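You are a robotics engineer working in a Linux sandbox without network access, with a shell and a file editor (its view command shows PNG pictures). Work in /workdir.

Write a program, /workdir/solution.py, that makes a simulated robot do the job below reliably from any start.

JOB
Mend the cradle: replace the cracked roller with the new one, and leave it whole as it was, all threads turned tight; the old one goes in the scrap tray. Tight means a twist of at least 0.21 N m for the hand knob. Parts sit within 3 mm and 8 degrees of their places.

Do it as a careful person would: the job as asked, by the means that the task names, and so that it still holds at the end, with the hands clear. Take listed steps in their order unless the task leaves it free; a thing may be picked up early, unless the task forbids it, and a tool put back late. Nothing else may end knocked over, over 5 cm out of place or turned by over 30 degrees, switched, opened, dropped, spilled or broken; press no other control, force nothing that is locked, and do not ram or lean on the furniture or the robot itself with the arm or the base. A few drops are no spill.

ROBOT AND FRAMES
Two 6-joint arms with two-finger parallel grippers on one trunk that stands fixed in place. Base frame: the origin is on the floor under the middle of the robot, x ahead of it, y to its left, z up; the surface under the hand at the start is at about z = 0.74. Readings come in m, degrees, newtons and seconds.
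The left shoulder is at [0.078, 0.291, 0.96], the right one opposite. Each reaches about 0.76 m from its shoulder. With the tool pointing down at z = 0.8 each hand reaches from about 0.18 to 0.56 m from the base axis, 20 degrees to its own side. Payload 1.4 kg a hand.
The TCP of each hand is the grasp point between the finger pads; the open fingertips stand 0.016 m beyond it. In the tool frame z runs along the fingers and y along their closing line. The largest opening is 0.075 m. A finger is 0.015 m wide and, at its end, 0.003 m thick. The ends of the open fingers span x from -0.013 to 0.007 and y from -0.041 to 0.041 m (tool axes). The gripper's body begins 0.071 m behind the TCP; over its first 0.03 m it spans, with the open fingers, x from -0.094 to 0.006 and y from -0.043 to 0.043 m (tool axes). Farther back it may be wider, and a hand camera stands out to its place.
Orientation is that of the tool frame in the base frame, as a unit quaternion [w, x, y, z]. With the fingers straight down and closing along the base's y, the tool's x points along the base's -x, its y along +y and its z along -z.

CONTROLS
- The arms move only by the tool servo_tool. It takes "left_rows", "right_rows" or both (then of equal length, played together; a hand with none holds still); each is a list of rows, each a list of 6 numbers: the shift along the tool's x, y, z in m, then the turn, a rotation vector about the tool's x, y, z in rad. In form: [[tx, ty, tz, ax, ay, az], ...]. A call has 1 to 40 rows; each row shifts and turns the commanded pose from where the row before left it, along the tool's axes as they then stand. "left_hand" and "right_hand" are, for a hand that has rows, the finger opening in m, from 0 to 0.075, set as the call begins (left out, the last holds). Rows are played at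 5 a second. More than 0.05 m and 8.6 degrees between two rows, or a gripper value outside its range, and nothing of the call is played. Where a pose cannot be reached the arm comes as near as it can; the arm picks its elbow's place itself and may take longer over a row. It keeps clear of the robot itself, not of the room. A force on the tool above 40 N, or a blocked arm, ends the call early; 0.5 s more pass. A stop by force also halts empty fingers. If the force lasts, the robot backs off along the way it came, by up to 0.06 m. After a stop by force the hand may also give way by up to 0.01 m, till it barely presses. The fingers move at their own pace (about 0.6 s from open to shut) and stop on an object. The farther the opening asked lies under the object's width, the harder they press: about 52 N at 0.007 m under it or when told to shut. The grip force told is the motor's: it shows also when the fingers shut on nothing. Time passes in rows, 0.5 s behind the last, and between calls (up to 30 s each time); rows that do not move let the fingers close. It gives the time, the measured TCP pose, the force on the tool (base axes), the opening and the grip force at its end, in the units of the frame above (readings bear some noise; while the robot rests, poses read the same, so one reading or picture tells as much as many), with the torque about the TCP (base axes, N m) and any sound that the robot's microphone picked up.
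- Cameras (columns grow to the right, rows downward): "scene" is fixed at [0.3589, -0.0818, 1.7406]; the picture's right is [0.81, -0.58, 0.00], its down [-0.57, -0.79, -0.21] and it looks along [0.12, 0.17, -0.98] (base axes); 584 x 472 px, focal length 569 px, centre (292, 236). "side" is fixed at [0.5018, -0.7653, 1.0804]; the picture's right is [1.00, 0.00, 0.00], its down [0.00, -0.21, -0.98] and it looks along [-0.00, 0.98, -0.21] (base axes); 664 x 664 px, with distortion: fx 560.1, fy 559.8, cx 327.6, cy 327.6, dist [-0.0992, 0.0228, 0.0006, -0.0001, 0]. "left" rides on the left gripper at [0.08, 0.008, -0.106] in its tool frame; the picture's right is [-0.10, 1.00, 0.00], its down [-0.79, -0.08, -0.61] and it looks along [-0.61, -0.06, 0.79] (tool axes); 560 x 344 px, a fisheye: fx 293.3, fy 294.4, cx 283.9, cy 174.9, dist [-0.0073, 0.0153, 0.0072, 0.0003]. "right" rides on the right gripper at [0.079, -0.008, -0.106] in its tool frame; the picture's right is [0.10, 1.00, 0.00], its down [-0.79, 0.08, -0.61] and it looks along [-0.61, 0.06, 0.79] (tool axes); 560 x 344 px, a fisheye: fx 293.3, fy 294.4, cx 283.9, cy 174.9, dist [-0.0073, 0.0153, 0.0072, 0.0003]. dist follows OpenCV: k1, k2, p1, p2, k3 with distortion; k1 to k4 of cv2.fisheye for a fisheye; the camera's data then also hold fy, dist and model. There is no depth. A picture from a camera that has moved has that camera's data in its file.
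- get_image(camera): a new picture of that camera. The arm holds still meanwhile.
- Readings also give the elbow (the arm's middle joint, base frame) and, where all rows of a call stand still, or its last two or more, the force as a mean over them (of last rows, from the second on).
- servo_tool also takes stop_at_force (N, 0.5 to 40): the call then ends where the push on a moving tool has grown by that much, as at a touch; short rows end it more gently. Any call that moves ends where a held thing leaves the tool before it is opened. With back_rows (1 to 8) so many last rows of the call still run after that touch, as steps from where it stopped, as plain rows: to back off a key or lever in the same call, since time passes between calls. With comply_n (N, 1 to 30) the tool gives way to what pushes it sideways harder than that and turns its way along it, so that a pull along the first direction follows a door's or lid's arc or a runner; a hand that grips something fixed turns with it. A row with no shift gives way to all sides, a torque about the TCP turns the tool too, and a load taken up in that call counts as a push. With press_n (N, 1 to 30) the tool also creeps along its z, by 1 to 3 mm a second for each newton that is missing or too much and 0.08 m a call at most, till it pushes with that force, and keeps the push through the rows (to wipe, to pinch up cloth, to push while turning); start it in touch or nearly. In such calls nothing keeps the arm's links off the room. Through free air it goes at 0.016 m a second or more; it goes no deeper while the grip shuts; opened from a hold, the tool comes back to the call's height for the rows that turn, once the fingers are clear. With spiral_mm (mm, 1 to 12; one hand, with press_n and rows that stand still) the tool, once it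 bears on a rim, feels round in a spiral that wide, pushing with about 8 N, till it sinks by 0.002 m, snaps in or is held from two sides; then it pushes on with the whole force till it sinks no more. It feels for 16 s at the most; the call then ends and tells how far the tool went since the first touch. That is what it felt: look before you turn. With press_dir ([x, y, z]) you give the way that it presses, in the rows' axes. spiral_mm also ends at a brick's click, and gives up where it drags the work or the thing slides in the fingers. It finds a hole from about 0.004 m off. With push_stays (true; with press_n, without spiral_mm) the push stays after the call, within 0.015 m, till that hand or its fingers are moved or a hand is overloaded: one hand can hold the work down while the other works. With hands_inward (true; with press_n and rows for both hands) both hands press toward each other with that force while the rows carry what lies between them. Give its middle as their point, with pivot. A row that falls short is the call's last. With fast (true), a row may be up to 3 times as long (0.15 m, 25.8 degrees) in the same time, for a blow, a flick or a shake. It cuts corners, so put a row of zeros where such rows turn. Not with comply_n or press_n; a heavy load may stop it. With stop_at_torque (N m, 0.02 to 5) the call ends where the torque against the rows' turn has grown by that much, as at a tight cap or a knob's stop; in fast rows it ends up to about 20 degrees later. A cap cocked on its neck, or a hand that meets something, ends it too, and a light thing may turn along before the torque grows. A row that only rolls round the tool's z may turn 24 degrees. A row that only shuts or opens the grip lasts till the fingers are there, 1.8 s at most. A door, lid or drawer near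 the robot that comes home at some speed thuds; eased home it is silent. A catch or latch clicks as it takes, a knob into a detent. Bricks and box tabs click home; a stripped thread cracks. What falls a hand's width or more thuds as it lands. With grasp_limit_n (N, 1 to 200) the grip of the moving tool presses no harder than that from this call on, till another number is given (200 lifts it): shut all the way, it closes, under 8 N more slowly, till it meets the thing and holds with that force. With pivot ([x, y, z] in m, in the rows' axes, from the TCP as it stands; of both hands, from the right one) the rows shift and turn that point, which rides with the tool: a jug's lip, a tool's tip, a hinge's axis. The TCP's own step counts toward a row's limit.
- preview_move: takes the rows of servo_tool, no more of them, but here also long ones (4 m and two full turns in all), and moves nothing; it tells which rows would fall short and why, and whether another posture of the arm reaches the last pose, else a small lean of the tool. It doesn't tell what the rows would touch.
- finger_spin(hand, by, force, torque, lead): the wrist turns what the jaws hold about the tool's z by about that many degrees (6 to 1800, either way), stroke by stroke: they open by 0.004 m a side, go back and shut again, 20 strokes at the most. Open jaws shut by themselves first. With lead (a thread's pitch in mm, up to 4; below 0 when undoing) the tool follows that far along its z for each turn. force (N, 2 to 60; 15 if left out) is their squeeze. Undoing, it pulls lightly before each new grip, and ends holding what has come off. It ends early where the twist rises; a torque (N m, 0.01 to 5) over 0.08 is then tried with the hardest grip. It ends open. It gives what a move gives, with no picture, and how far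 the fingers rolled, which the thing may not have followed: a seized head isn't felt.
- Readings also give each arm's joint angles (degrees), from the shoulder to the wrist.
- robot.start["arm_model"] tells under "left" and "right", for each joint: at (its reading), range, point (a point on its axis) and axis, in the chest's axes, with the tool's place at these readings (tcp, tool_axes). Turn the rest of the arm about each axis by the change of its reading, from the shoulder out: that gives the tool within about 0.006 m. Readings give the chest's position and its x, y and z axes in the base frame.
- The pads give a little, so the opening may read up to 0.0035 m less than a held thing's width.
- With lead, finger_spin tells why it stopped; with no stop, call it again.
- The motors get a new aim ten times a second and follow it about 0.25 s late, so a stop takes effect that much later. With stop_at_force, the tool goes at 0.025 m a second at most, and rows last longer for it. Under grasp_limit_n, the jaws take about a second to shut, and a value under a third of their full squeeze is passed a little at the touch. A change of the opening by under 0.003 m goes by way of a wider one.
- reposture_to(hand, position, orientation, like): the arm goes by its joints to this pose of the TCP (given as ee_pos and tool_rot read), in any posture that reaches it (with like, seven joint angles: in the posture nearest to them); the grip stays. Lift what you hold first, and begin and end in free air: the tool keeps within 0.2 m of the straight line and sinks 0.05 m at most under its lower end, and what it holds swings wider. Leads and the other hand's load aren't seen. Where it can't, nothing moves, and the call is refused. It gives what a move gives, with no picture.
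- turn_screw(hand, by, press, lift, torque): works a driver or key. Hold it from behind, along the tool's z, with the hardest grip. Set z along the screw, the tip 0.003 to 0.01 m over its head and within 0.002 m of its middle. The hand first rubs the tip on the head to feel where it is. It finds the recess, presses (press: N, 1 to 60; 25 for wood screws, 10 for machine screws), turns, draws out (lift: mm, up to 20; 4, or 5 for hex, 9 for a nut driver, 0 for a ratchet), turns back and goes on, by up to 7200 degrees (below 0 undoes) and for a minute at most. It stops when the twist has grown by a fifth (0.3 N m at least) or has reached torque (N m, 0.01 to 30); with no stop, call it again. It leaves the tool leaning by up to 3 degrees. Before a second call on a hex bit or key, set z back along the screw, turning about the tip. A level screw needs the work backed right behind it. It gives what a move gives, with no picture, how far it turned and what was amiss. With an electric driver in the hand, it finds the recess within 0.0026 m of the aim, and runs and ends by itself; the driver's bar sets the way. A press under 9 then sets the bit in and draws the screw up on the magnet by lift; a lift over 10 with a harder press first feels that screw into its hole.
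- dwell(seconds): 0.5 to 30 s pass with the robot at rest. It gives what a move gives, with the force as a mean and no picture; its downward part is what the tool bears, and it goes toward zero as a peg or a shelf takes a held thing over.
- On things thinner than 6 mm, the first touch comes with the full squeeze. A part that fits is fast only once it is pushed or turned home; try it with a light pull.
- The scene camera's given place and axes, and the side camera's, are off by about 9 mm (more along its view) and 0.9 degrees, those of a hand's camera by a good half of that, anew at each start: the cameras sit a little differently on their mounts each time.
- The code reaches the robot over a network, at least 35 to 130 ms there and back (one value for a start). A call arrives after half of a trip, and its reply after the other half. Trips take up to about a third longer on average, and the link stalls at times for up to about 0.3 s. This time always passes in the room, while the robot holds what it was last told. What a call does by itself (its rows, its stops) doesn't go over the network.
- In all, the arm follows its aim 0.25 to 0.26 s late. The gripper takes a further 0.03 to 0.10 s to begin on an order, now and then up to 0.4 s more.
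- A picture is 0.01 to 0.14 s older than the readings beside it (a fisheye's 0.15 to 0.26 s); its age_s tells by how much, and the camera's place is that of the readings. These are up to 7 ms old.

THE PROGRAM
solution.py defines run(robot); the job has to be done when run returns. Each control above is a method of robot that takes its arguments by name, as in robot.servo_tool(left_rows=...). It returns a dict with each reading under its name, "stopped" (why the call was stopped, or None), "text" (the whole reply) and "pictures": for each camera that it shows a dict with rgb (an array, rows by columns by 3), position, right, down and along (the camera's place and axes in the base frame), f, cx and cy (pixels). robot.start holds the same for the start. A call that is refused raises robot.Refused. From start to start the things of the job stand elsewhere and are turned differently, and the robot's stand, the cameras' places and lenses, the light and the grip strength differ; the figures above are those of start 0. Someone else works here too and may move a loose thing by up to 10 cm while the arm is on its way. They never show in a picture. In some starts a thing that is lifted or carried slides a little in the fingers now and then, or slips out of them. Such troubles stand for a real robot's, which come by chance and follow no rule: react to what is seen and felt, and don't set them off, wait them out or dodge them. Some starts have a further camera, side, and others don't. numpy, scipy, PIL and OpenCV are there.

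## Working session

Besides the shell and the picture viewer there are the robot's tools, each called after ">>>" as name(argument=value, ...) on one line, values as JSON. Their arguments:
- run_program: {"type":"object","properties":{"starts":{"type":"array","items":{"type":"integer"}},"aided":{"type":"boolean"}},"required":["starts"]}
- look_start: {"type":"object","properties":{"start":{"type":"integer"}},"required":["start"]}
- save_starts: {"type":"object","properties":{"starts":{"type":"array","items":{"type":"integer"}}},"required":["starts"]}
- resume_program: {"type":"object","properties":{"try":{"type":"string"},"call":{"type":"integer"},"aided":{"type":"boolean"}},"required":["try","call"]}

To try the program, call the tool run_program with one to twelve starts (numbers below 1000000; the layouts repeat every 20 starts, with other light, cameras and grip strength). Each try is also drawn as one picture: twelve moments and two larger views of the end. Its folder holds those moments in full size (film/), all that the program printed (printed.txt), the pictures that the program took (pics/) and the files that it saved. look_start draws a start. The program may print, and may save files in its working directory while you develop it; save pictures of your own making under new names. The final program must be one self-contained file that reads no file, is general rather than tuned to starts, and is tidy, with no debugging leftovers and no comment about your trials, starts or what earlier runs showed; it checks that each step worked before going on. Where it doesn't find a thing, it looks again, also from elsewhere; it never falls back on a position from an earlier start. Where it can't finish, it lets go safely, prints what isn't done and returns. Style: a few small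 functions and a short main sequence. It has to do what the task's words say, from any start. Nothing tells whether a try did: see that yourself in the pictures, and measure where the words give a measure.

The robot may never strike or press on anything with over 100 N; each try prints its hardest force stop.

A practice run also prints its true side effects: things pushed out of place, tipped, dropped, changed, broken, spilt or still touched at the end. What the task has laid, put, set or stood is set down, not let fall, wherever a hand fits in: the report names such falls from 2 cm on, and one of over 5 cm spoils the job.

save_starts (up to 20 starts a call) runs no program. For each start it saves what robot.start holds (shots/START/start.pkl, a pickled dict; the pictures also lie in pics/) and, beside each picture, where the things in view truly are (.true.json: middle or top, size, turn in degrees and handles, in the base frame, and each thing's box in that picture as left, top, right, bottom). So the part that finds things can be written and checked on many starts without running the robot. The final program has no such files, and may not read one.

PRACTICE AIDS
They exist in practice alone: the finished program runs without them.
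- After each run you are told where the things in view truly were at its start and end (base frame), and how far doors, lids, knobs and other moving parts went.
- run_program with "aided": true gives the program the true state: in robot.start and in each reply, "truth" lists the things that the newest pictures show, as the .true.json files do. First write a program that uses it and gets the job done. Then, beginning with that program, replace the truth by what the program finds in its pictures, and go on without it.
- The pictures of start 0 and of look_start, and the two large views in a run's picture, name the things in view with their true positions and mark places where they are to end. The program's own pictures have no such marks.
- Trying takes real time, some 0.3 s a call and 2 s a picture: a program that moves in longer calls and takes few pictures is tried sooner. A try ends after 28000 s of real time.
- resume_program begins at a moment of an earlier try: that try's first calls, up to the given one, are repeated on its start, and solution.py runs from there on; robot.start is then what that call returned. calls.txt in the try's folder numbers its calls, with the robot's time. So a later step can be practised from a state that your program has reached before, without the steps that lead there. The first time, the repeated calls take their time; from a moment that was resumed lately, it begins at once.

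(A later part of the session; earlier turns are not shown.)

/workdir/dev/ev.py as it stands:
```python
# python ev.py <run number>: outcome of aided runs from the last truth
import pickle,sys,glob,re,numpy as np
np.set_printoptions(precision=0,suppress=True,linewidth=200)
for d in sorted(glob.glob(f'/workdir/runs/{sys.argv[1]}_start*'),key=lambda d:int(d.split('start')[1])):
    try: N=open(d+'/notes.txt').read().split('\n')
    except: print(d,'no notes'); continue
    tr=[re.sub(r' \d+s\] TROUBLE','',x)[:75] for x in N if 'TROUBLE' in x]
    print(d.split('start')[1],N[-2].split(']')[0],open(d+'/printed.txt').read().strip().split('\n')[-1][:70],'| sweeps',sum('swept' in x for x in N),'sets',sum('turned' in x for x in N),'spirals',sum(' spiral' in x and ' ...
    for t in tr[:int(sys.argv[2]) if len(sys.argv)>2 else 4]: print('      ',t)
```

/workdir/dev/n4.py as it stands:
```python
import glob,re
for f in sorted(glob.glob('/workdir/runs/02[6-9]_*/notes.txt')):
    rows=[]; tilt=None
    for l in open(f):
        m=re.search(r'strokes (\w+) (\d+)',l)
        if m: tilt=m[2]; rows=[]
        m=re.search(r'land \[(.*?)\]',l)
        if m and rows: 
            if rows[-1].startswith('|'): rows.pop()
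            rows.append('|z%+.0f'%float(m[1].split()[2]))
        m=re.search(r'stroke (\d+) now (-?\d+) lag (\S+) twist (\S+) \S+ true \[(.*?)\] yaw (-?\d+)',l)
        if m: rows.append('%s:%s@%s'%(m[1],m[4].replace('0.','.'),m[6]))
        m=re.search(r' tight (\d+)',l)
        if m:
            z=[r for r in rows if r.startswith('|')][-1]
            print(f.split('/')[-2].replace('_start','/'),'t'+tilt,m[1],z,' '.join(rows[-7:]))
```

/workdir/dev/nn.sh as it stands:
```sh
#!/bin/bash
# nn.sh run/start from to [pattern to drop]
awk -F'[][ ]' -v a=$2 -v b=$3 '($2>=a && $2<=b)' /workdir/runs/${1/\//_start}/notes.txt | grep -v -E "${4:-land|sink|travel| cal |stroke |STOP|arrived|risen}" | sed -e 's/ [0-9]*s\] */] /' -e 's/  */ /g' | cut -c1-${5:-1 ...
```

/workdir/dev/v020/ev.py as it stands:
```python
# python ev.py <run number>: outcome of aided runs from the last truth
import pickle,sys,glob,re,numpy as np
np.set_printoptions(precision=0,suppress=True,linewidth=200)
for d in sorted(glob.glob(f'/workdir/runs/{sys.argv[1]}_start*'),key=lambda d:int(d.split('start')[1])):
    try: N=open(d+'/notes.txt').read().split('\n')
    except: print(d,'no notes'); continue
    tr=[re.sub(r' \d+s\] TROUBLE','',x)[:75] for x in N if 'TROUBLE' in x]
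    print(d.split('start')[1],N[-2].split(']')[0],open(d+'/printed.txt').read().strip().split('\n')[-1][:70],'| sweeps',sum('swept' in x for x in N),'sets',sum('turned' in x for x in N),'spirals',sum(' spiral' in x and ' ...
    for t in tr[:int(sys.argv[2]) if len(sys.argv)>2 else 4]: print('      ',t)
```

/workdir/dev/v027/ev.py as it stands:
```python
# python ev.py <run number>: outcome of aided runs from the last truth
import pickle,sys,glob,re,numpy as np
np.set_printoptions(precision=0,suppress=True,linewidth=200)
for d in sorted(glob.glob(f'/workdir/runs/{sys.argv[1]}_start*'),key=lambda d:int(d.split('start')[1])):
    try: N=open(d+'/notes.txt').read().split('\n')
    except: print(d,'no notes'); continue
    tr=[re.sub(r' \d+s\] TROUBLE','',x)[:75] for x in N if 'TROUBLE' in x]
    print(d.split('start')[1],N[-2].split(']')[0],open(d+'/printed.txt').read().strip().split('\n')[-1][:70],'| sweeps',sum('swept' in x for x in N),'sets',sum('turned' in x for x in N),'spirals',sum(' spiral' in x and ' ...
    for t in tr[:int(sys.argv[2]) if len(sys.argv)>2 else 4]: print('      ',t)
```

>>> run_program(starts=[111,113,120,122,123,124,129,135,136,157,132,138], aided=true)

```text
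start 111: the program ran to its end; ended at 2694 s after 1522 calls; force stops 0; side effects: none; picture: runs/030_start111/film.png
truly, at the start (base frame, m): roller cradle middle [0.505, 0.021, 0.775], turned -11.0 degrees; roller middle [0.45, 0.032, 0.782], turned -11.0 degrees; roller middle [0.6, -0.257, 0.767], turned 83.0 degrees; roller middle [0.56, 0.011, 0.782], turned -11.0 degrees; keeper frame middle [0.505, 0.021, 0.807], turned -11.0 degrees; hand knob middle [0.405, 0.041, 0.806], turned -11.0 degrees; hand knob middle [0.605, 0.002, 0.806], turned -11.0 degrees; cracked roller middle [0.505, 0.021, 0.782], turned -11.0 degrees; turn scrap top [0.275, 0.193, 0.744], turned -23.0 degrees; scrap tray middle [0.275, 0.193, 0.757], turned -23.0 degrees; roller leaflet middle [0.638, 0.278, 0.873], turned -44.0 degrees; spares tray middle [0.686, -0.204, 0.746], turned -40.0 degrees
truly, at the end (base frame, m): roller cradle middle [0.505, 0.021, 0.775], turned -11.0 degrees; roller middle [0.449, 0.032, 0.782], turned -11.0 degrees; roller middle [0.504, 0.02, 0.782], turned 169.0 degrees; roller middle [0.559, 0.01, 0.782], turned -11.0 degrees; keeper frame middle [0.505, 0.02, 0.807], turned -11.0 degrees; hand knob middle [0.404, 0.041, 0.806], turned 38.0 degrees; hand knob middle [0.605, 0.001, 0.806], turned -63.0 degrees; cracked roller middle [0.298, 0.185, 0.768], turned -23.0 degrees; turn scrap top [0.275, 0.193, 0.744], turned -23.0 degrees
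Trouble: the right arm stopped in row 11 (right hand): the held thing left the tool; the commanded pose is now the measured one
Trouble: the right arm stopped in row 10 (right hand): the held thing left the tool; the commanded pose is now the measured one
Trouble: the keeper frame is not where it was
The cradle is mended.

start 113: the program ran to its end; ended at 2359 s after 1340 calls; force stops 0; side effects: none; picture: runs/030_start113/film.png
truly, at the start (base frame, m): roller cradle middle [0.511, 0.034, 0.775], turned -39.0 degrees; roller middle [0.467, 0.069, 0.782], turned -39.0 degrees; roller middle [0.657, -0.123, 0.764], turned 1.0 degrees; roller middle [0.555, -0.001, 0.782], turned -39.0 degrees; keeper frame middle [0.511, 0.034, 0.807], turned -39.0 degrees; hand knob middle [0.431, 0.098, 0.806], turned -39.0 degrees; hand knob middle [0.591, -0.029, 0.806], turned -39.0 degrees; cracked roller middle [0.511, 0.034, 0.782], turned -39.0 degrees; turn scrap top [0.3, 0.205, 0.744], turned -31.0 degrees; scrap tray middle [0.3, 0.205, 0.757], turned -31.0 degrees
truly, at the end (base frame, m): roller cradle middle [0.51, 0.034, 0.775], turned -39.0 degrees; roller middle [0.466, 0.069, 0.782], turned -39.0 degrees; roller middle [0.51, 0.033, 0.782], turned -39.0 degrees; roller middle [0.553, -0.001, 0.782], turned -39.0 degrees; keeper frame middle [0.511, 0.033, 0.807], turned -39.0 degrees; hand knob middle [0.431, 0.097, 0.806], turned 12.0 degrees; hand knob middle [0.59, -0.03, 0.806], turned -36.0 degrees; cracked roller middle [0.303, 0.204, 0.768], turned -31.0 degrees; turn scrap top [0.3, 0.205, 0.744], turned -31.0 degrees; scrap tray middle [0.3, 0.205, 0.757], turned -31.0 degrees
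Trouble: the left arm stopped in row 15 (left hand): the held thing left the tool; the commanded pose is now the measured one
The cradle is mended.

start 120: the program ran to its end; ended at 2157 s after 1313 calls; force stops 0; side effects: none; picture: runs/030_start120/film.png
truly, at the start (base frame, m): roller cradle middle [0.475, 0.062, 0.775], turned -28.0 degrees; roller middle [0.426, 0.088, 0.782], turned -28.0 degrees; roller middle [0.745, -0.066, 0.764], turned -24.0 degrees; roller middle [0.524, 0.035, 0.782], turned -28.0 degrees; keeper frame middle [0.475, 0.062, 0.807], turned -28.0 degrees; hand knob middle [0.385, 0.11, 0.806], turned -28.0 degrees; hand knob middle [0.565, 0.013, 0.806], turned -28.0 degrees; cracked roller middle [0.475, 0.062, 0.782], turned -28.0 degrees; turn scrap top [0.322, 0.246, 0.744], turned -60.0 degrees; scrap tray middle [0.322, 0.246, 0.757], turned -60.0 degrees
truly, at the end (base frame, m): roller cradle middle [0.475, 0.061, 0.775], turned -28.0 degrees; roller middle [0.425, 0.088, 0.782], turned -28.0 degrees; roller middle [0.475, 0.061, 0.782], turned -28.0 degrees; roller middle [0.524, 0.035, 0.782], turned -28.0 degrees; keeper frame middle [0.475, 0.062, 0.807], turned -29.0 degrees; hand knob middle [0.385, 0.11, 0.806], turned 4.0 degrees; hand knob middle [0.565, 0.013, 0.806], turned 37.0 degrees; cracked roller middle [0.318, 0.248, 0.768], turned 121.0 degrees; turn scrap top [0.322, 0.246, 0.744], turned -60.0 degrees; scrap tray middle [0.322, 0.246, 0.757], turned -60.0 degrees
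The cradle is mended.

start 122: the program ran to its end; ended at 1988 s after 1120 calls; force stops 0; side effects: none; picture: runs/030_start122/film.png
truly, at the start (base frame, m): roller cradle middle [0.443, -0.042, 0.775], turned -1.0 degrees; roller middle [0.387, -0.041, 0.782], turned -1.0 degrees; roller middle [0.742, -0.207, 0.767], turned -145.0 degrees; roller middle [0.499, -0.043, 0.782], turned -1.0 degrees; keeper frame middle [0.443, -0.042, 0.807], turned -1.0 degrees; hand knob middle [0.341, -0.04, 0.806], turned -1.0 degrees; hand knob middle [0.545, -0.044, 0.806], turned -1.0 degrees; cracked roller middle [0.443, -0.042, 0.782], turned -1.0 degrees; turn scrap top [0.301, 0.195, 0.744], turned -51.0 degrees; scrap tray middle [0.301, 0.195, 0.757], turned -51.0 degrees; roller leaflet middle [0.674, 0.199, 0.873], turned -34.0 degrees; spares tray middle [0.711, -0.287, 0.746], turned -60.0 degrees
truly, at the end (base frame, m): roller cradle middle [0.44, -0.047, 0.775], turned 1.0 degrees; roller middle [0.385, -0.048, 0.782], turned 1.0 degrees; roller middle [0.439, -0.047, 0.782], turned 1.0 degrees; roller middle [0.497, -0.046, 0.782], turned 1.0 degrees; keeper frame middle [0.441, -0.048, 0.807], turned 1.0 degrees; hand knob middle [0.338, -0.049, 0.806], turned -106.0 degrees; hand knob middle [0.542, -0.045, 0.806], turned -61.0 degrees; cracked roller middle [0.292, 0.193, 0.768], turned -51.0 degrees; turn scrap top [0.301, 0.195, 0.744], turned -51.0 degrees
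The cradle is mended.

start 123: the program ran to its end; ended at 2528 s after 1482 calls; force stops 0; side effects: none; picture: runs/030_start123/film.png
truly, at the start (base frame, m): roller cradle middle [0.498, 0.052, 0.775], turned -7.0 degrees; roller middle [0.442, 0.06, 0.782], turned -7.0 degrees; roller middle [0.755, -0.112, 0.767], turned 85.0 degrees; roller middle [0.553, 0.045, 0.782], turned -7.0 degrees; keeper frame middle [0.498, 0.052, 0.807], turned -7.0 degrees; hand knob middle [0.396, 0.065, 0.806], turned -7.0 degrees; hand knob middle [0.599, 0.039, 0.806], turned -7.0 degrees; cracked roller middle [0.498, 0.052, 0.782], turned -7.0 degrees; turn scrap top [0.23, 0.396, 0.744], turned -67.0 degrees; scrap tray middle [0.23, 0.396, 0.757], turned -67.0 degrees; spares tray middle [0.677, -0.128, 0.746], turned -30.0 degrees
truly, at the end (base frame, m): roller cradle middle [0.498, 0.052, 0.775], turned -7.0 degrees; roller middle [0.443, 0.059, 0.782], turned -7.0 degrees; roller middle [0.498, 0.053, 0.782], turned 173.0 degrees; roller middle [0.554, 0.044, 0.782], turned -7.0 degrees; keeper frame middle [0.499, 0.052, 0.807], turned -7.0 degrees; hand knob middle [0.397, 0.065, 0.806], turned 66.0 degrees; hand knob middle [0.599, 0.039, 0.806], turned -47.0 degrees; cracked roller middle [0.271, 0.419, 0.768], turned -68.0 degrees; turn scrap top [0.259, 0.41, 0.744], turned -68.0 degrees; scrap tray middle [0.259, 0.41, 0.757], turned -68.0 degrees
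Trouble: no hand can bring the new roller nearer
Trouble: the new roller is not where it was
Trouble: the new roller is not where it was
Trouble: the cradle is not where it was
The cradle is mended.

start 124: the program ran to its end; ended at 1826 s after 1049 calls; force stops 0; side effects: none; picture: runs/030_start124/film.png
truly, at the start (base frame, m): roller cradle middle [0.427, 0.111, 0.775], turned -33.0 degrees; roller middle [0.38, 0.141, 0.782], turned -33.0 degrees; roller middle [0.629, -0.034, 0.764], turned 48.0 degrees; roller middle [0.474, 0.08, 0.782], turned -33.0 degrees; keeper frame middle [0.427, 0.111, 0.807], turned -33.0 degrees; hand knob middle [0.341, 0.166, 0.806], turned -33.0 degrees; hand knob middle [0.512, 0.055, 0.806], turned -33.0 degrees; cracked roller middle [0.427, 0.111, 0.782], turned -33.0 degrees; turn scrap top [0.233, 0.237, 0.744], turned -28.0 degrees; scrap tray middle [0.233, 0.237, 0.757], turned -28.0 degrees; roller leaflet middle [0.702, 0.176, 0.873], turned -42.0 degrees
truly, at the end (base frame, m): roller cradle middle [0.427, 0.111, 0.775], turned -33.0 degrees; roller middle [0.38, 0.142, 0.782], turned -33.0 degrees; roller middle [0.427, 0.112, 0.782], turned 147.0 degrees; roller middle [0.474, 0.08, 0.782], turned -33.0 degrees; keeper frame middle [0.427, 0.111, 0.807], turned -33.0 degrees; hand knob middle [0.342, 0.166, 0.806], turned 4.0 degrees; hand knob middle [0.513, 0.055, 0.806], turned 1.0 degrees; cracked roller middle [0.242, 0.236, 0.768], turned -28.0 degrees; turn scrap top [0.233, 0.236, 0.744], turned -28.0 degrees; scrap tray middle [0.233, 0.236, 0.757], turned -28.0 degrees
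The cradle is mended.

start 129: the program ran to its end; ended at 2458 s after 1378 calls; force stops 0; side effects: none; picture: runs/030_start129/film.png
truly, at the start (base frame, m): roller cradle middle [0.504, 0.057, 0.775], turned -24.0 degrees; roller middle [0.453, 0.08, 0.782], turned -24.0 degrees; roller middle [0.746, -0.235, 0.767], turned -168.0 degrees; roller middle [0.556, 0.035, 0.782], turned -24.0 degrees; keeper frame middle [0.504, 0.057, 0.807], turned -24.0 degrees; hand knob middle [0.411, 0.098, 0.806], turned -24.0 degrees; hand knob middle [0.598, 0.016, 0.806], turned -24.0 degrees; cracked roller middle [0.504, 0.057, 0.782], turned -24.0 degrees; turn scrap top [0.269, 0.165, 0.744], turned -51.0 degrees; scrap tray middle [0.269, 0.165, 0.757], turned -51.0 degrees; roller leaflet middle [0.66, 0.301, 0.873], turned -40.0 degrees
truly, at the end (base frame, m): roller cradle middle [0.499, 0.053, 0.775], turned -26.0 degrees; roller middle [0.448, 0.078, 0.782], turned -26.0 degrees; roller middle [0.499, 0.052, 0.782], turned -27.0 degrees; roller middle [0.548, 0.028, 0.782], turned -26.0 degrees; keeper frame middle [0.5, 0.053, 0.807], turned -26.0 degrees; hand knob middle [0.408, 0.098, 0.806], turned 18.0 degrees; hand knob middle [0.59, 0.007, 0.806], turned -57.0 degrees; cracked roller middle [0.278, 0.159, 0.768], turned -50.0 degrees; turn scrap top [0.269, 0.165, 0.744], turned -51.0 degrees
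Trouble: the hand knob is not where it was
The cradle is mended.

start 135: the program ran to its end; ended at 1633 s after 979 calls; force stops 0; side effects: none; picture: runs/030_start135/film.png
truly, at the start (base frame, m): roller cradle middle [0.438, -0.057, 0.775], turned -60.0 degrees; roller middle [0.41, -0.008, 0.782], turned -60.0 degrees; roller middle [0.56, -0.209, 0.767], turned -65.0 degrees; roller middle [0.466, -0.106, 0.782], turned -60.0 degrees; keeper frame middle [0.438, -0.057, 0.807], turned -60.0 degrees; hand knob middle [0.388, 0.032, 0.806], turned -60.0 degrees; hand knob middle [0.488, -0.146, 0.806], turned -60.0 degrees; cracked roller middle [0.438, -0.057, 0.782], turned -60.0 degrees; turn scrap top [0.331, 0.179, 0.744], turned -31.0 degrees; scrap tray middle [0.331, 0.179, 0.757], turned -31.0 degrees; spares tray middle [0.636, -0.158, 0.746], turned -52.0 degrees; roller leaflet middle [0.642, 0.236, 0.873], turned -39.0 degrees
truly, at the end (base frame, m): roller cradle middle [0.438, -0.057, 0.775], turned -60.0 degrees; roller middle [0.41, -0.007, 0.782], turned -60.0 degrees; roller middle [0.437, -0.056, 0.782], turned -60.0 degrees; roller middle [0.465, -0.105, 0.782], turned -60.0 degrees; keeper frame middle [0.439, -0.057, 0.807], turned -60.0 degrees; hand knob middle [0.388, 0.032, 0.806], turned 169.0 degrees; hand knob middle [0.489, -0.145, 0.806], turned 3.0 degrees; cracked roller middle [0.33, 0.176, 0.768], turned -31.0 degrees; turn scrap top [0.331, 0.179, 0.744], turned -31.0 degrees
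The cradle is mended.

start 136: the program ran to its end; ended at 1473 s after 917 calls; force stops 0; side effects: none; picture: runs/030_start136/film.png
truly, at the start (base frame, m): roller cradle middle [0.433, -0.389, 0.775], turned -145.0 degrees; roller middle [0.479, -0.357, 0.782], turned -145.0 degrees; roller middle [0.486, -0.611, 0.764], turned -82.0 degrees; roller middle [0.387, -0.421, 0.782], turned -145.0 degrees; keeper frame middle [0.433, -0.389, 0.807], turned -145.0 degrees; hand knob middle [0.517, -0.331, 0.806], turned -145.0 degrees; hand knob middle [0.349, -0.447, 0.806], turned -145.0 degrees; cracked roller middle [0.433, -0.389, 0.782], turned -145.0 degrees; turn scrap top [0.43, -0.109, 0.744], turned -111.0 degrees; scrap tray middle [0.43, -0.109, 0.757], turned -111.0 degrees
truly, at the end (base frame, m): roller cradle middle [0.433, -0.389, 0.775], turned -145.0 degrees; roller middle [0.479, -0.357, 0.782], turned -145.0 degrees; roller middle [0.433, -0.388, 0.782], turned -146.0 degrees; roller middle [0.387, -0.421, 0.782], turned -145.0 degrees; keeper frame middle [0.433, -0.389, 0.807], turned -145.0 degrees; hand knob middle [0.517, -0.331, 0.806], turned -66.0 degrees; hand knob middle [0.349, -0.447, 0.806], turned -88.0 degrees; cracked roller middle [0.432, -0.11, 0.768], turned -111.0 degrees; turn scrap top [0.43, -0.109, 0.744], turned -111.0 degrees
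The cradle is mended.

start 157: the program ran to its end; ended at 2066 s after 1111 calls; force stops 0; side effects: none; picture: runs/030_start157/film.png
truly, at the start (base frame, m): roller cradle middle [0.491, -0.075, 0.775], turned -39.0 degrees; roller middle [0.448, -0.039, 0.782], turned -39.0 degrees; roller middle [0.611, -0.22, 0.764], turned -51.0 degrees; roller middle [0.534, -0.111, 0.782], turned -39.0 degrees; keeper frame middle [0.491, -0.075, 0.807], turned -39.0 degrees; hand knob middle [0.412, -0.01, 0.806], turned -39.0 degrees; hand knob middle [0.57, -0.14, 0.806], turned -39.0 degrees; cracked roller middle [0.491, -0.075, 0.782], turned -39.0 degrees; turn scrap top [0.193, 0.196, 0.744], turned -74.0 degrees; scrap tray middle [0.193, 0.196, 0.757], turned -74.0 degrees; roller leaflet middle [0.664, 0.197, 0.873], turned -44.0 degrees; spares tray middle [0.693, -0.252, 0.746], turned -57.0 degrees
truly, at the end (base frame, m): roller cradle middle [0.492, -0.075, 0.775], turned -39.0 degrees; roller middle [0.448, -0.039, 0.782], turned -39.0 degrees; roller middle [0.492, -0.074, 0.782], turned -40.0 degrees; roller middle [0.534, -0.11, 0.782], turned -39.0 degrees; keeper frame middle [0.492, -0.075, 0.807], turned -39.0 degrees; hand knob middle [0.413, -0.01, 0.806], turned 37.0 degrees; hand knob middle [0.57, -0.14, 0.806], turned -61.0 degrees; cracked roller middle [0.226, 0.222, 0.768], turned -74.0 degrees; turn scrap top [0.224, 0.207, 0.744], turned -74.0 degrees; scrap tray middle [0.224, 0.207, 0.757], turned -74.0 degrees
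The cradle is mended.

start 132: the program ran to its end; ended at 2363 s after 1401 calls; force stops 0; side effects: none; picture: runs/030_start132/film.png
truly, at the start (base frame, m): roller cradle middle [0.493, 0.039, 0.775], turned -9.0 degrees; roller middle [0.438, 0.048, 0.782], turned -9.0 degrees; roller middle [0.785, -0.208, 0.767], turned -130.0 degrees; roller middle [0.549, 0.031, 0.782], turned -9.0 degrees; keeper frame middle [0.493, 0.039, 0.807], turned -9.0 degrees; hand knob middle [0.392, 0.055, 0.806], turned -9.0 degrees; hand knob middle [0.594, 0.024, 0.806], turned -9.0 degrees; cracked roller middle [0.493, 0.039, 0.782], turned -9.0 degrees; turn scrap top [0.257, 0.178, 0.744], turned -55.0 degrees; scrap tray middle [0.257, 0.178, 0.757], turned -55.0 degrees
truly, at the end (base frame, m): roller cradle middle [0.494, 0.039, 0.775], turned -9.0 degrees; roller middle [0.438, 0.047, 0.782], turned -9.0 degrees; roller middle [0.494, 0.039, 0.782], turned -9.0 degrees; roller middle [0.548, 0.03, 0.782], turned -9.0 degrees; keeper frame middle [0.495, 0.039, 0.807], turned -8.0 degrees; hand knob middle [0.393, 0.054, 0.806], turned 127.0 degrees; hand knob middle [0.595, 0.023, 0.806], turned -63.0 degrees; cracked roller middle [0.272, 0.169, 0.768], turned -56.0 degrees; turn scrap top [0.259, 0.176, 0.744], turned -56.0 degrees; scrap tray middle [0.259, 0.176, 0.757], turned -56.0 degrees
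Trouble: the left arm stopped in row 10 (left hand): the held thing left the tool; the commanded pose is now the measured one
Trouble: the fingers are not on the hand knob
The cradle is mended.

start 138: the program ran to its end; ended at 1664 s after 946 calls; force stops 0; side effects: none; picture: runs/030_start138/film.png
truly, at the start (base frame, m): roller cradle middle [0.504, 0.064, 0.775], turned -98.0 degrees; roller middle [0.512, 0.119, 0.782], turned -98.0 degrees; roller middle [0.616, -0.163, 0.764], turned 60.0 degrees; roller middle [0.495, 0.008, 0.782], turned -98.0 degrees; keeper frame middle [0.504, 0.064, 0.807], turned -98.0 degrees; hand knob middle [0.518, 0.165, 0.806], turned -98.0 degrees; hand knob middle [0.489, -0.037, 0.806], turned -98.0 degrees; cracked roller middle [0.504, 0.064, 0.782], turned -98.0 degrees; turn scrap top [0.322, 0.226, 0.744], turned -20.0 degrees; scrap tray middle [0.322, 0.226, 0.757], turned -20.0 degrees
truly, at the end (base frame, m): roller cradle middle [0.504, 0.064, 0.775], turned -99.0 degrees; roller middle [0.512, 0.118, 0.782], turned -99.0 degrees; roller middle [0.505, 0.064, 0.782], turned 81.0 degrees; roller middle [0.496, 0.008, 0.782], turned -99.0 degrees; keeper frame middle [0.504, 0.063, 0.807], turned -99.0 degrees; hand knob middle [0.519, 0.165, 0.806], turned -108.0 degrees; hand knob middle [0.489, -0.037, 0.806], turned 159.0 degrees; cracked roller middle [0.319, 0.229, 0.768], turned -20.0 degrees; turn scrap top [0.322, 0.226, 0.744], turned -20.0 degrees
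Trouble: the new roller is not where it was
The cradle is mended.
```

```bash
cd /workdir/dev && python ev.py 030 | cut -c1-130; sed -i "s#02\[6-9\]#030#; s#z=\[r for r in rows if r.startswith('|')\]\[-1\]#z=''#; s#rows\[-7:\]#rows[-6:]#" n4.py && python n4.py | awk 'NR%2==1 {a=$1" "$2" "$3" "$(NF-1)" "$NF} NR%2==0 {print a " || " $3,$4,$5,$6,$7,$8,$9,$10}'; grep -h " fro " /workdir/runs/030*/notes.txt | wc -l; grep -A1 -B1 " fro " /workdir/runs/030*/notes.txt | grep -v sink | cut -c19-130
```

```text
111 [1522 2694s The cradle is mended. | sweeps 0 sets 4 spirals 1 hovers 7
       [665 the right arm stopped in row 11 (right hand): the held thing left the 
       [728 the right arm stopped in row 10 (right hand): the held thing left the 
       [793 the keeper frame is not where it was
113 [1340 2359s The cradle is mended. | sweeps 0 sets 2 spirals 0 hovers 4
       [586 the left arm stopped in row 15 (left hand): the held thing left the to
120 [1313 2157s The cradle is mended. | sweeps 0 sets 2 spirals 0 hovers 4
122 [1120 1988s The cradle is mended. | sweeps 0 sets 3 spirals 1 hovers 6
123 [1482 2528s The cradle is mended. | sweeps 0 sets 2 spirals 1 hovers 5
       [118 no hand can bring the new roller nearer
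       [731 the new roller is not where it was
       [749 the new roller is not where it was
       [807 the cradle is not where it was
124 [1049 1826s The cradle is mended. | sweeps 0 sets 2 spirals 0 hovers 4
129 [1378 2457s The cradle is mended. | sweeps 0 sets 2 spirals 0 hovers 4
       [769 the hand knob is not where it was
132 [1401 2363s The cradle is mended. | sweeps 0 sets 2 spirals 0 hovers 4
       [746 the left arm stopped in row 10 (left hand): the held thing left the to
       [815 the fingers are not on the hand knob
135 [979 1633s The cradle is mended. | sweeps 0 sets 2 spirals 0 hovers 4
136 [917 1473s The cradle is mended. | sweeps 0 sets 2 spirals 0 hovers 4
138 [946 1664s The cradle is mended. | sweeps 0 sets 2 spirals 0 hovers 4
       [437 the new roller is not where it was
157 [1111 2066s The cradle is mended. | sweeps 0 sets 2 spirals 0 hovers 4
030/111 t40 2166 4:.36@-46 4:.44@-50 || 4 4:.34@-43 |z+2 4:.36@-46 4:.44@-50 |z+3 4:.49@-52 
030/111 t0 2110 18:.35@55 4:.41@51 || 4 18:.05@89 18:.10@72 18:.35@55 4:.41@51 |z-0 4:.47@49 
030/113 t45 2178 |z-1 18:.44@6 || 4 18:.13@29 6:.16@23 |z-1 18:.44@6 |z-1 4:.44@3 
030/113 t0 2092 18:.40@56 4:.45@53 || 4 18:.07@-90 18:.10@73 18:.40@56 4:.45@53 |z+1 4:.48@51 
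030/120 t30 2166 4:.37@70 4:.43@67 || 4 4:.36@72 |z+1 4:.37@70 4:.43@67 |z-2 4:.49@65 
030/120 t0 2100 4:.39@37 4:.46@34 || 4 18:.26@45 4:.30@41 4:.39@37 4:.46@34 |z+0 4:.49@32 
030/122 t0 2092 18:.35@78 4:.46@74 || 4 18:.10@-68 18:.12@-85 18:.35@78 4:.46@74 |z-0 4:.43@73 
030/122 t30 2124 4:.32@-55 4:.45@-59 || 4 18:.19@-47 4:.29@-51 4:.32@-55 4:.45@-59 |z+0 4:.47@-61 
030/123 t35 2160 4:.39@-33 4:.43@-38 || 4 4:.19@-26 4:.22@-30 4:.39@-33 4:.43@-38 |z+1 4:.49@-40 
030/123 t0 2128 18:.38@78 4:.45@74 || 12 18:.38@78 4:.45@74 |z+1 4:.39@73 4:.28@73 4:.44@73 
030/124 t25 2120 4:.39@40 4:.42@37 || 8 18:.31@44 4:.39@40 4:.42@37 |z+1 4:.35@36 4:.46@34 
030/124 t0 2100 4:.40@43 4:.48@40 || 4 18:.27@51 4:.36@47 4:.40@43 4:.48@40 |z+1 4:.54@38 
030/129 t35 2062 18:.29@82 4:.51@80 || 112 18:.09@2 18:.20@-16 4:.26@-19 4:.31@-23 4:.38@-27 4:.44@-30 
030/129 t0 2110 18:.36@49 4:.40@46 || 4 18:.05@84 18:.10@66 18:.36@49 4:.40@46 |z+3 4:.44@44 
030/132 t35 2144 4:.37@-48 4:.44@-52 || 4 18:.13@-28 18:.29@-44 4:.37@-48 4:.44@-52 |z-4 4:.50@-54 
030/132 t0 2110 18:.36@-37 4:.45@-41 || 4 18:.11@-3 18:.09@-21 18:.36@-37 4:.45@-41 |z-1 4:.50@-44 
030/135 t5 2096 4:.39@68 4:.43@65 || 4 18:.06@89 18:.28@73 4:.39@68 4:.43@65 |z+1 4:.47@63 
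030/135 t0 2114 4:.36@56 4:.43@52 || 4 18:.07@76 18:.23@59 4:.36@56 4:.43@52 |z+1 4:.47@49 
030/136 t0 2104 4:.38@61 4:.42@58 || 4 4:.26@69 4:.29@65 4:.38@61 4:.42@58 |z-3 4:.44@57 
030/136 t5 2100 4:.34@85 4:.42@80 || 4 18:.19@-88 4:.25@88 4:.34@85 4:.42@80 |z+1 4:.46@79 
030/138 t10 2100 4:.40@82 4:.45@79 || 4 18:.30@-90 4:.32@86 4:.40@82 4:.45@79 |z+2 4:.43@77 
030/138 t10 2086 4:.39@-4 4:.42@-7 || 4 4:.25@3 4:.29@0 4:.39@-4 4:.42@-7 |z-0 4:.47@-9 
030/157 t30 2134 18:.40@-16 4:.50@-20 || 4 18:.08@18 18:.13@1 18:.40@-16 4:.50@-20 |z+1 4:.50@-22 
030/157 t0 2082 4:.36@82 4:.43@78 || 12 4:.36@82 4:.43@78 |z-2 4:.34@78 4:.31@78 4:.45@76 
12
start111/notes.txt:[918 1630s]    fro [-0.38  0.22  8.9 ] true [-2.2  0.  13. ] yaw 87 tilt 2
start111/notes.txt-[919 1634s]    turned true [ 1.8  0.8 13. ] yaw 0 tilt 2

start111/notes.txt:[952 1680s]    fro [-1.3   1.65  3.17] true [-0.  -0.6  7. ] yaw 87 tilt 0
start111/notes.txt-[953 1684s]    turned true [-0.  -0.6  7. ] yaw -1 tilt 0

start111/notes.txt:[1005 1765s]    fro [1.4  2.99 7.51] true [-2.2 -3.9 14. ] yaw -26 tilt 1
start111/notes.txt-[1006 1767s]    turned true [-7.5 -8.  10. ] yaw -66 tilt 2

start120/notes.txt:[783 1282s]    fro [-0.3  -0.37  0.65] true [-0.4 -1.5  7. ] yaw 71 tilt 0
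start120/notes.txt-[784 1286s]    turned true [ 0.5 -1.   7. ] yaw -21 tilt 0

start122/notes.txt:[664 1183s]    fro [1.77 9.55 3.19] true [ 4.2 10.1  9. ] yaw -39 tilt 2
start122/notes.txt-[665 1186s]    turned true [9.1 6.1 9. ] yaw 83 tilt 2

start122/notes.txt:[753 1309s]    fro [-1.21  0.48  0.19] true [-0.  -0.2  8. ] yaw -70 tilt 1
start122/notes.txt-[754 1313s]    turned true [-0.  -0.2  7. ] yaw 3 tilt 0

start123/notes.txt:[943 1608s]    fro [-1.62  1.06  0.4 ] true [ 0.8 -0.5  8. ] yaw -69 tilt 0
start123/notes.txt-[944 1612s]    turned true [-0.2 -0.6  7. ] yaw 23 tilt 0

start124/notes.txt:[638 1103s]    fro [-0.02 -0.96 -0.1 ] true [-0.8  0.2  8. ] yaw 79 tilt 1
start124/notes.txt-[639 1107s]    turned true [-0.8  0.2  7. ] yaw -23 tilt 0

start129/notes.txt:[815 1460s]    fro [ 0.21 -0.88 -2.12] true [ 0.4 -0.1  8. ] yaw 81 tilt 0
start129/notes.txt-[816 1463s]    turned true [-0.5 -0.6  7. ] yaw -12 tilt 0

start135/notes.txt:[595 975s]    fro [-0.98  0.03  0.42] true [ 0.1 -1.2  7. ] yaw 86 tilt 0
start135/notes.txt-[596 978s]    turned true [ 0.1 -1.2  7. ] yaw 4 tilt 0

start135/notes.txt:[651 1066s]    fro [0.2  0.43 0.74] true [-0.1  1.2  8. ] yaw -79 tilt 0
start135/notes.txt-[652 1070s]    turned true [ 0.3 -0.2  7. ] yaw -1 tilt 0

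start136/notes.txt:[592 922s]    fro [-0.26  0.74  1.21] true [-0.1  0.7  8. ] yaw -85 tilt 1
start136/notes.txt-[593 926s]    turned true [-0.1  0.7  7. ] yaw 0 tilt 0
```

```bash
cd /workdir/dev && ./nn.sh 030/123 75 260 "land|travel|STOP|arrived|risen|stroke |find (cradle|scrap|keeper|hand)|sync|pull" 190 | head -50
```

```text
[85] look scrap tray 0.84 183 [-14.73 19.06 -1.45 0.61 -0.05 0.15]
[88] look scrap tray 0.87 172 [-0.89 1.03 -0.81 -0.5 0.19 0.28]
[99] find new roller 0.03 1.83 z 24 | truth-me [-8. 9.] yaw -0 foot 0.736 tilt 9
[99] STEP keep_room
[99] plan put the keeper frame aside 4.0
[99] STEP lay_out
[99] direct 7.5
[99] plan reach the new roller 5.2
[99] take new roller right [-4.61 19.06 5.12] tool z [ 0.84 0.33 -0.44] | truth-me [-8. 9.] yaw -0 foot 0.736 tilt 9
[105] look new roller 0.85 34 [ 1.54 -4.5 5.59 0.33 4.08 0.92]
[108] look new roller 0.97 39 [5.46 0.06 1.5 0.02 0.1 0.23]
[112] width 0.0344 | truth-me [-11. 21.] yaw 0 foot 0.736 tilt 9
[118] hand new roller 1.00 40 [-1.71 -0.33 2.39 -1.18 -0.75 -0.33]
[118] lifted | truth-me [-13. 16.] yaw 1 foot 0.763 tilt 9
[118] TROUBLE no hand can bring the new roller nearer
[118] STEP lay_out
[120] plan put the new roller aside 2.8
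[129] sink [1.52 4.59 0.99 1.14]
[132] laid new roller dz 7.2 | truth-me [-22. 16.] yaw -9 foot 0.730 tilt 34
[136] look new roller 0.80 34 [-8.42 0.51 2.75 0.12 -0.22 -7.28]
[140] find new roller 0.03 1.85 z 24 | truth-me [-9. 6.] yaw -1 foot 0.730 tilt 34
[140] direct 3.8
[140] STEP unscrew
[140] plan turn the hand knob 4.8
[140] strokes left 35 -55.0 5.0
[146] look cradle 0.91 199 [ 0. -0.75 -0.28 -0.02 -0.22 0.11]
[149] look cradle 0.90 234 [ 0.37 -0.09 -0.55 -0.01 0. 0.11]
```

```bash
cd /workdir/dev && ./nn.sh 030/123 715 860 "land|travel|STOP|arrived|risen|stroke |find (cradle|scrap|keeper|hand|crack)|sync|pull" 170; echo; ./nn.sh 030/111 655 830 "land|travel|STOP|arrived|risen|stroke |find (cradle|scrap|new|hand|crack)|sync|pull" 170; ./nn.sh 030/129 1060 1160 "travel|STOP|arrived|risen|sync|pull" 90 | grep -B8 -A3 tight | head -14
```

```text
[716] look cracked roller 0.92 60 [-3.15 1.54 3.63 -0.64 1.53 0.18]
[716] STEP put_back
[716] plan carry the new roller to its place 5.5
[716] take new roller right [ 0.79 31.28 2.96] tool z [ 0.71 0.08 -0.69] | truth-me [-9. 6.] yaw -1 foot 0.730 tilt 34
[724] look new roller 0.81 54 [ 3.1 -7.73 3.29 -0.06 0.14 -0.06]
[731] look new roller 0.34 41 [ 2.46 -1.37 0.76 0.07 -0.2 -3.16]
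[731] TROUBLE the new roller is not where it was
[731] STEP put_back
[737] find new roller 0.03 1.79 z 24 | truth-me [-8. 7.] yaw -0 foot 0.730 tilt 34
[737] plan carry the new roller to its place 6.3
[737] take new roller right [ 0.65 31.69 2.41] tool z [ 0.73 0.25 -0.63] | truth-me [-8. 7.] yaw -0 foot 0.730 tilt 34
[743] look new roller 0.88 35 [ 4.84 -9.85 2.07 -0.08 0.13 -0.22]
[749] look new roller 0.33 37 [ -2.67 -12.54 -12.65 -11.04 19.64 3.04]
[749] TROUBLE the new roller is not where it was
[749] STEP put_back
[755] find new roller 0.03 1.83 z 24 | truth-me [-8. 7.] yaw -1 foot 0.730 tilt 34
[755] plan carry the new roller to its place 7.3
[755] take new roller right [ 5.39 31.28 5.99] tool z [ 0.84 0.1 -0.53] | truth-me [-8. 7.] yaw -1 foot 0.730 tilt 34
[760] look new roller 1.00 99 [ 4.82 -9.13 4.4 -0.05 0.05 -0.53]
[767] look new roller 0.85 55 [ 0.75 -1.85 0.34 0.1 -0.12 -0.01]
[770] width 0.0388 | truth-me [-11. 17.] yaw 1 foot 0.731 tilt 31
[776] hand new roller 1.00 41 [ 0.62 -0.04 1.61 -1.54 -0.54 -0.41]
[776] lifted | truth-me [-14. 17.] yaw 1 foot 0.759 tilt 30
[776] plan put the new roller there 1.9
[781] hand new roller 0.78 41 [ 0.12 0.03 0.19 -0.1 0.26 -0.01]
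[781] look cradle 0.88 472 [-1.89 0.74 0.85 -0.14 -0.47 1.28]
[786] hand new roller 0.82 40 [-0. -0.05 -0.03 0.18 0.36 0.02]
[786] look cradle 0.89 470 [-0.61 0.14 0.08 0.19 0.22 0.04]
[790] hand new roller 0.77 39 [-0.04 0.03 0.01 -0.19 0.23 -0.03]
[790] look cradle 0.86 469 [ 0.04 -0.09 0.26 -0.01 0. -0. ]
[794] above [-0.16 -1.32 19.15 0.21 -0.21 0.26] true [-0.9 -1.1 23.5] yaw 1 tilt 17
[798] sink [2.12 7.79 1.07 0.21]
[800] hand new roller 0.58 64 [ 2.98 0.25 -3.7 0.09 -13.83 0.17]
[800] look cradle 0.89 322 [ 0.02 -1. -1.34 -0.26 0.05 0.54]
[800] down [34.46 0.63] true [-0.9 -1.1 17.5] yaw 3 tilt 21
[801] spiral stopped in row 3 (right hand): it sank and bears again, or is held from two sides; the commanded pose is now the measured one ["right joints allow a turn abo
[804] sink [0.04 0.05]
[807] hand new roller 0.44 41 [-3.27 -0.01 -3.49 0.01 1.06 0.01]
[807] look cradle 0.43 223 [ 1.41 3.5 1.44 -0.06 0.62 -0.49]
[807] TROUBLE the cradle is not where it was
[807] STEP put_back
[822] plan carry the new roller to its place 1.1
[822] take new roller left [-0. -3.04 5.47] tool z [-0.04 -0.26 -0.97] | truth-me [-9. 17.] yaw -0 foot 0.752 tilt 15
[827] look cradle 0.91 479 [-2.55 0.38 -1.29 -0.21 -0.05 1.08]
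[831] look cradle 0.86 461 [-0.98 -1.09 -0. -0.03 0.01 -0. ]
[835] width 0.0304 | truth-me [-7. 17.] yaw -1 foot 0.752 tilt 15
[840] hand new roller 0.95 56 [-0.97 0.01 -0.57 0.66 0.68 0.63]
[840] lifted | truth-me [-6. 18.] yaw -1 foot 0.784 tilt 15
[840] plan put the new roller there 0.5
[845] hand new roller 0.95 56 [-0.08 0.02 0.14 0.07 -0.08 0.08]
[845] look cradle 0.94 346 [ 0.97 0.11 0.63 0.1 -0.08 -0.05]
[848] hand new roller 0.96 56 [-0. -0. -0.13 0.02 0.12 0.02]
[848] look cradle 0.92 365 [-0.19 0.28 0.05 -0.1 0.05 0.07]
[853] hand new roller 0.95 56 [-0.02 -0.01 -0.03 0.05 0.04 0.04]
[853] look cradle 0.90 379 [ 0.04 -0.18 -0.08 -0.02 -0.02 0.06]
[857] above [ 0.16 0.08 19.5 -0.17 -0.09 -0.06] true [-1. -0.1 18.5] yaw 0 tilt 15

[656] width 0.0302 | truth-me [-2. -6.] yaw 0 foot 0.752 tilt 15
[662] hand cracked roller 0.72 57 [ 0.56 -0.05 -1.08 -0.13 0.89 -0.09]
[662] lifted | truth-me [-3. -5.] yaw 0 foot 0.781 tilt 15
[662] plan put the cracked roller there 0.9
[665] short [ 31.08 -5.08 28.03 -27.69 15.89 38.76]
[665] TROUBLE the right arm stopped in row 11 (right hand): the held thing left the tool; the commanded pose is now the measured one
[665] STEP scrap_old_roller
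[673] find keeper frame 0.03 1.11 z 0 | truth-me [-3. -6.] yaw -0 foot 0.740 tilt 0
[679] look cracked roller 0.70 93 [ 1.5 3.29 -10.41 3.17 -0.62 1.88]
[679] plan carry the cracked roller to its place 1.7
[679] take cracked roller left [ 1.42 -3.04 5.28] tool z [ 0.21 -0.24 -0.95] | truth-me [-2. -6.] yaw -2 foot 0.752 tilt 15
[684] look cracked roller 0.74 76 [ 1.14 1.07 -0.9 -1.84 0.4 -1.78]
[687] look cracked roller 0.72 79 [ 0.64 1.95 -0.12 0.02 -0. -0.03]
[690] width 0.0315 | truth-me [-3. -9.] yaw 0 foot 0.752 tilt 15
[696] hand cracked roller 0.64 59 [-2.62 0.06 3.23 0.07 -0.63 0.1 ]
[696] lifted | truth-me [-4. -6.] yaw -1 foot 0.782 tilt 14
[696] plan put the cracked roller there 0.5
[701] hand cracked roller 0.81 58 [-0.45 -0.03 0.31 0.04 -0.12 0.01]
[701] look scrap tray 1.00 89 [-0.86 0.36 -5.22 0.15 -0.17 -0.22]
[706] sink [4.67 4.26 0.45 0.37]
[709] laid cracked roller dz 2.1 | truth-me [ 21. -13.] yaw -0 foot 0.735 tilt 58
[713] look cracked roller 0.57 77 [20.41 -9.77 -0.75 -1.45 0.62 0.46]
[713] STEP put_back
[713] plan carry the new roller to its place 1.5
[713] take new roller right [-0. 15.04 5.47] tool z [ 0.26 -0.03 -0.97] | truth-me [-5. -4.] yaw 0 foot 0.739 tilt 3
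[721] look new roller 0.98 88 [-2.48 -4.45 2.35 -0.34 -2.67 0.21]
[724] look new roller 0.98 100 [-0. 0.18 -0.48 0.04 0.27 -0.09]
[726] width 0.0342 | truth-me [-3. -1.] yaw 1 foot 0.738 tilt 3
[728] short [ 0.49 -2.62 -1.09 1.41 0.83 0.71]
[728] TROUBLE the right arm stopped in row 10 (right hand): the held thing left the tool; the commanded pose is now the measured one
[728] STEP put_back
[736] find keeper frame 0.03 1.11 z 0 | truth-me [-3. -6.] yaw -0 foot 0.740 tilt 0
[736] plan carry the new roller to its place 1.5
[736] take new roller right [-0. 15.04 5.47] tool z [ 0.26 -0.02 -0.97] | truth-me [-5. -4.] yaw -0 foot 0.733 tilt 17
[742] look new roller 0.98 87 [-2.63 -3.76 1.97 -0.22 -2.67 0.34]
[747] look new roller 0.97 100 [-0.37 0.15 -0.26 0.03 0.33 -0.13]
[749] width 0.0339 | truth-me [-2. -1.] yaw -1 foot 0.733 tilt 18
[753] hand new roller 0.93 75 [ 0.05 -0.03 0.21 -0.43 -0.07 -0.43]
[753] lifted | truth-me [-2. -1.] yaw -1 foot 0.763 tilt 18
[753] plan put the new roller there 0.6
[759] hand new roller 0.79 75 [ 0.73 -0.1 0.24 1.32 0.05 1.14]
[759] look cradle 0.96 386 [ 0.25 0.74 0.43 0.05 -0.73 -0.22]
[763] hand new roller 0.75 75 [0.06 0.03 0.01 0.09 0.13 0.11]
[763] look cradle 0.95 393 [-0.72 0.08 -1.12 -0.06 0.2 0.02]
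[767] hand new roller 0.80 75 [ 0.03 0.01 -0.01 -0.08 0.1 -0.07]
[767] look cradle 0.93 401 [ 0.17 0.23 0.23 0.05 -0.05 -0.1 ]
[773] above [ 0.31 0.53 20.19 0.09 -0.26 0.29] true [-0.8 -1.2 18.5] yaw 0 tilt 22
[779] sink [3.61 7.55 1.95 6.83 0.45 0.21]
[782] hand new roller 0.76 51 [ 1.13 0.06 -0.87 0.01 -0.13 0.07]
[782] look cradle 0.84 395 [-0.74 0.61 -1.35 -0.01 0.17 0.15]
[782] down [0.47 1.84] true [-0. 0. -0.5] yaw 0 tilt 21
[785] put [-0. 0. -0.5] yaw 0 tilt 15
[785] STEP put_back
[785] plan carry the keeper frame to its place 1.1
[785] take keeper frame left [ 3.17 -74. 29.91] tool z [ 0.19 0.2 -0.96] | truth-me [-3. -6.] yaw -0 foot 0.740 tilt 0
[793] look keeper frame 0.19 436 [-4.06 1.26 -0.38 -0.07 0.01 -0.05]
[793] TROUBLE the keeper frame is not where it was
[793] STEP put_back
[799] find keeper frame 0.03 0.00
[799] find keeper frame 0.4 1.22 z 0 | truth-me [-3. -6.] yaw 0 foot 0.740 tilt 0
[799] plan carry the keeper frame to its place 1.1
[799] take keeper frame left [ 3.17 -74. 29.91] tool z [ 0.19 0.2 -0.96] | truth-me [-3. -6.] yaw 0 foot 0.740 tilt 0
[804] look keeper frame 0.90 480 [-4.22 -1.5 -4.18 0.52 0.65 -0.08]
[808] look keeper frame 0.89 491 [-0.35 0.6 0.58 0.15 0.16 0.14]
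[811] width 0.0078 | truth-me [ 1. -5.] yaw 0 foot 0.740 tilt 0
[817] hand keeper frame 0.90 324 [ 0.08 -0.76 0.39 0.07 0.26 -0.13]
[817] lifted | truth-me [ 0. -5.] yaw -0 foot 0.769 tilt 1
[817] plan put the keeper frame there 0.5
[824] hand keeper frame 0.91 321 [-1.22 0.1 -2.34 -0.81 0.32 0.75]
[824] look cradle 0.95 329 [-0.69 -0.41 -0.97 0.18 -0.1 0.15]
```

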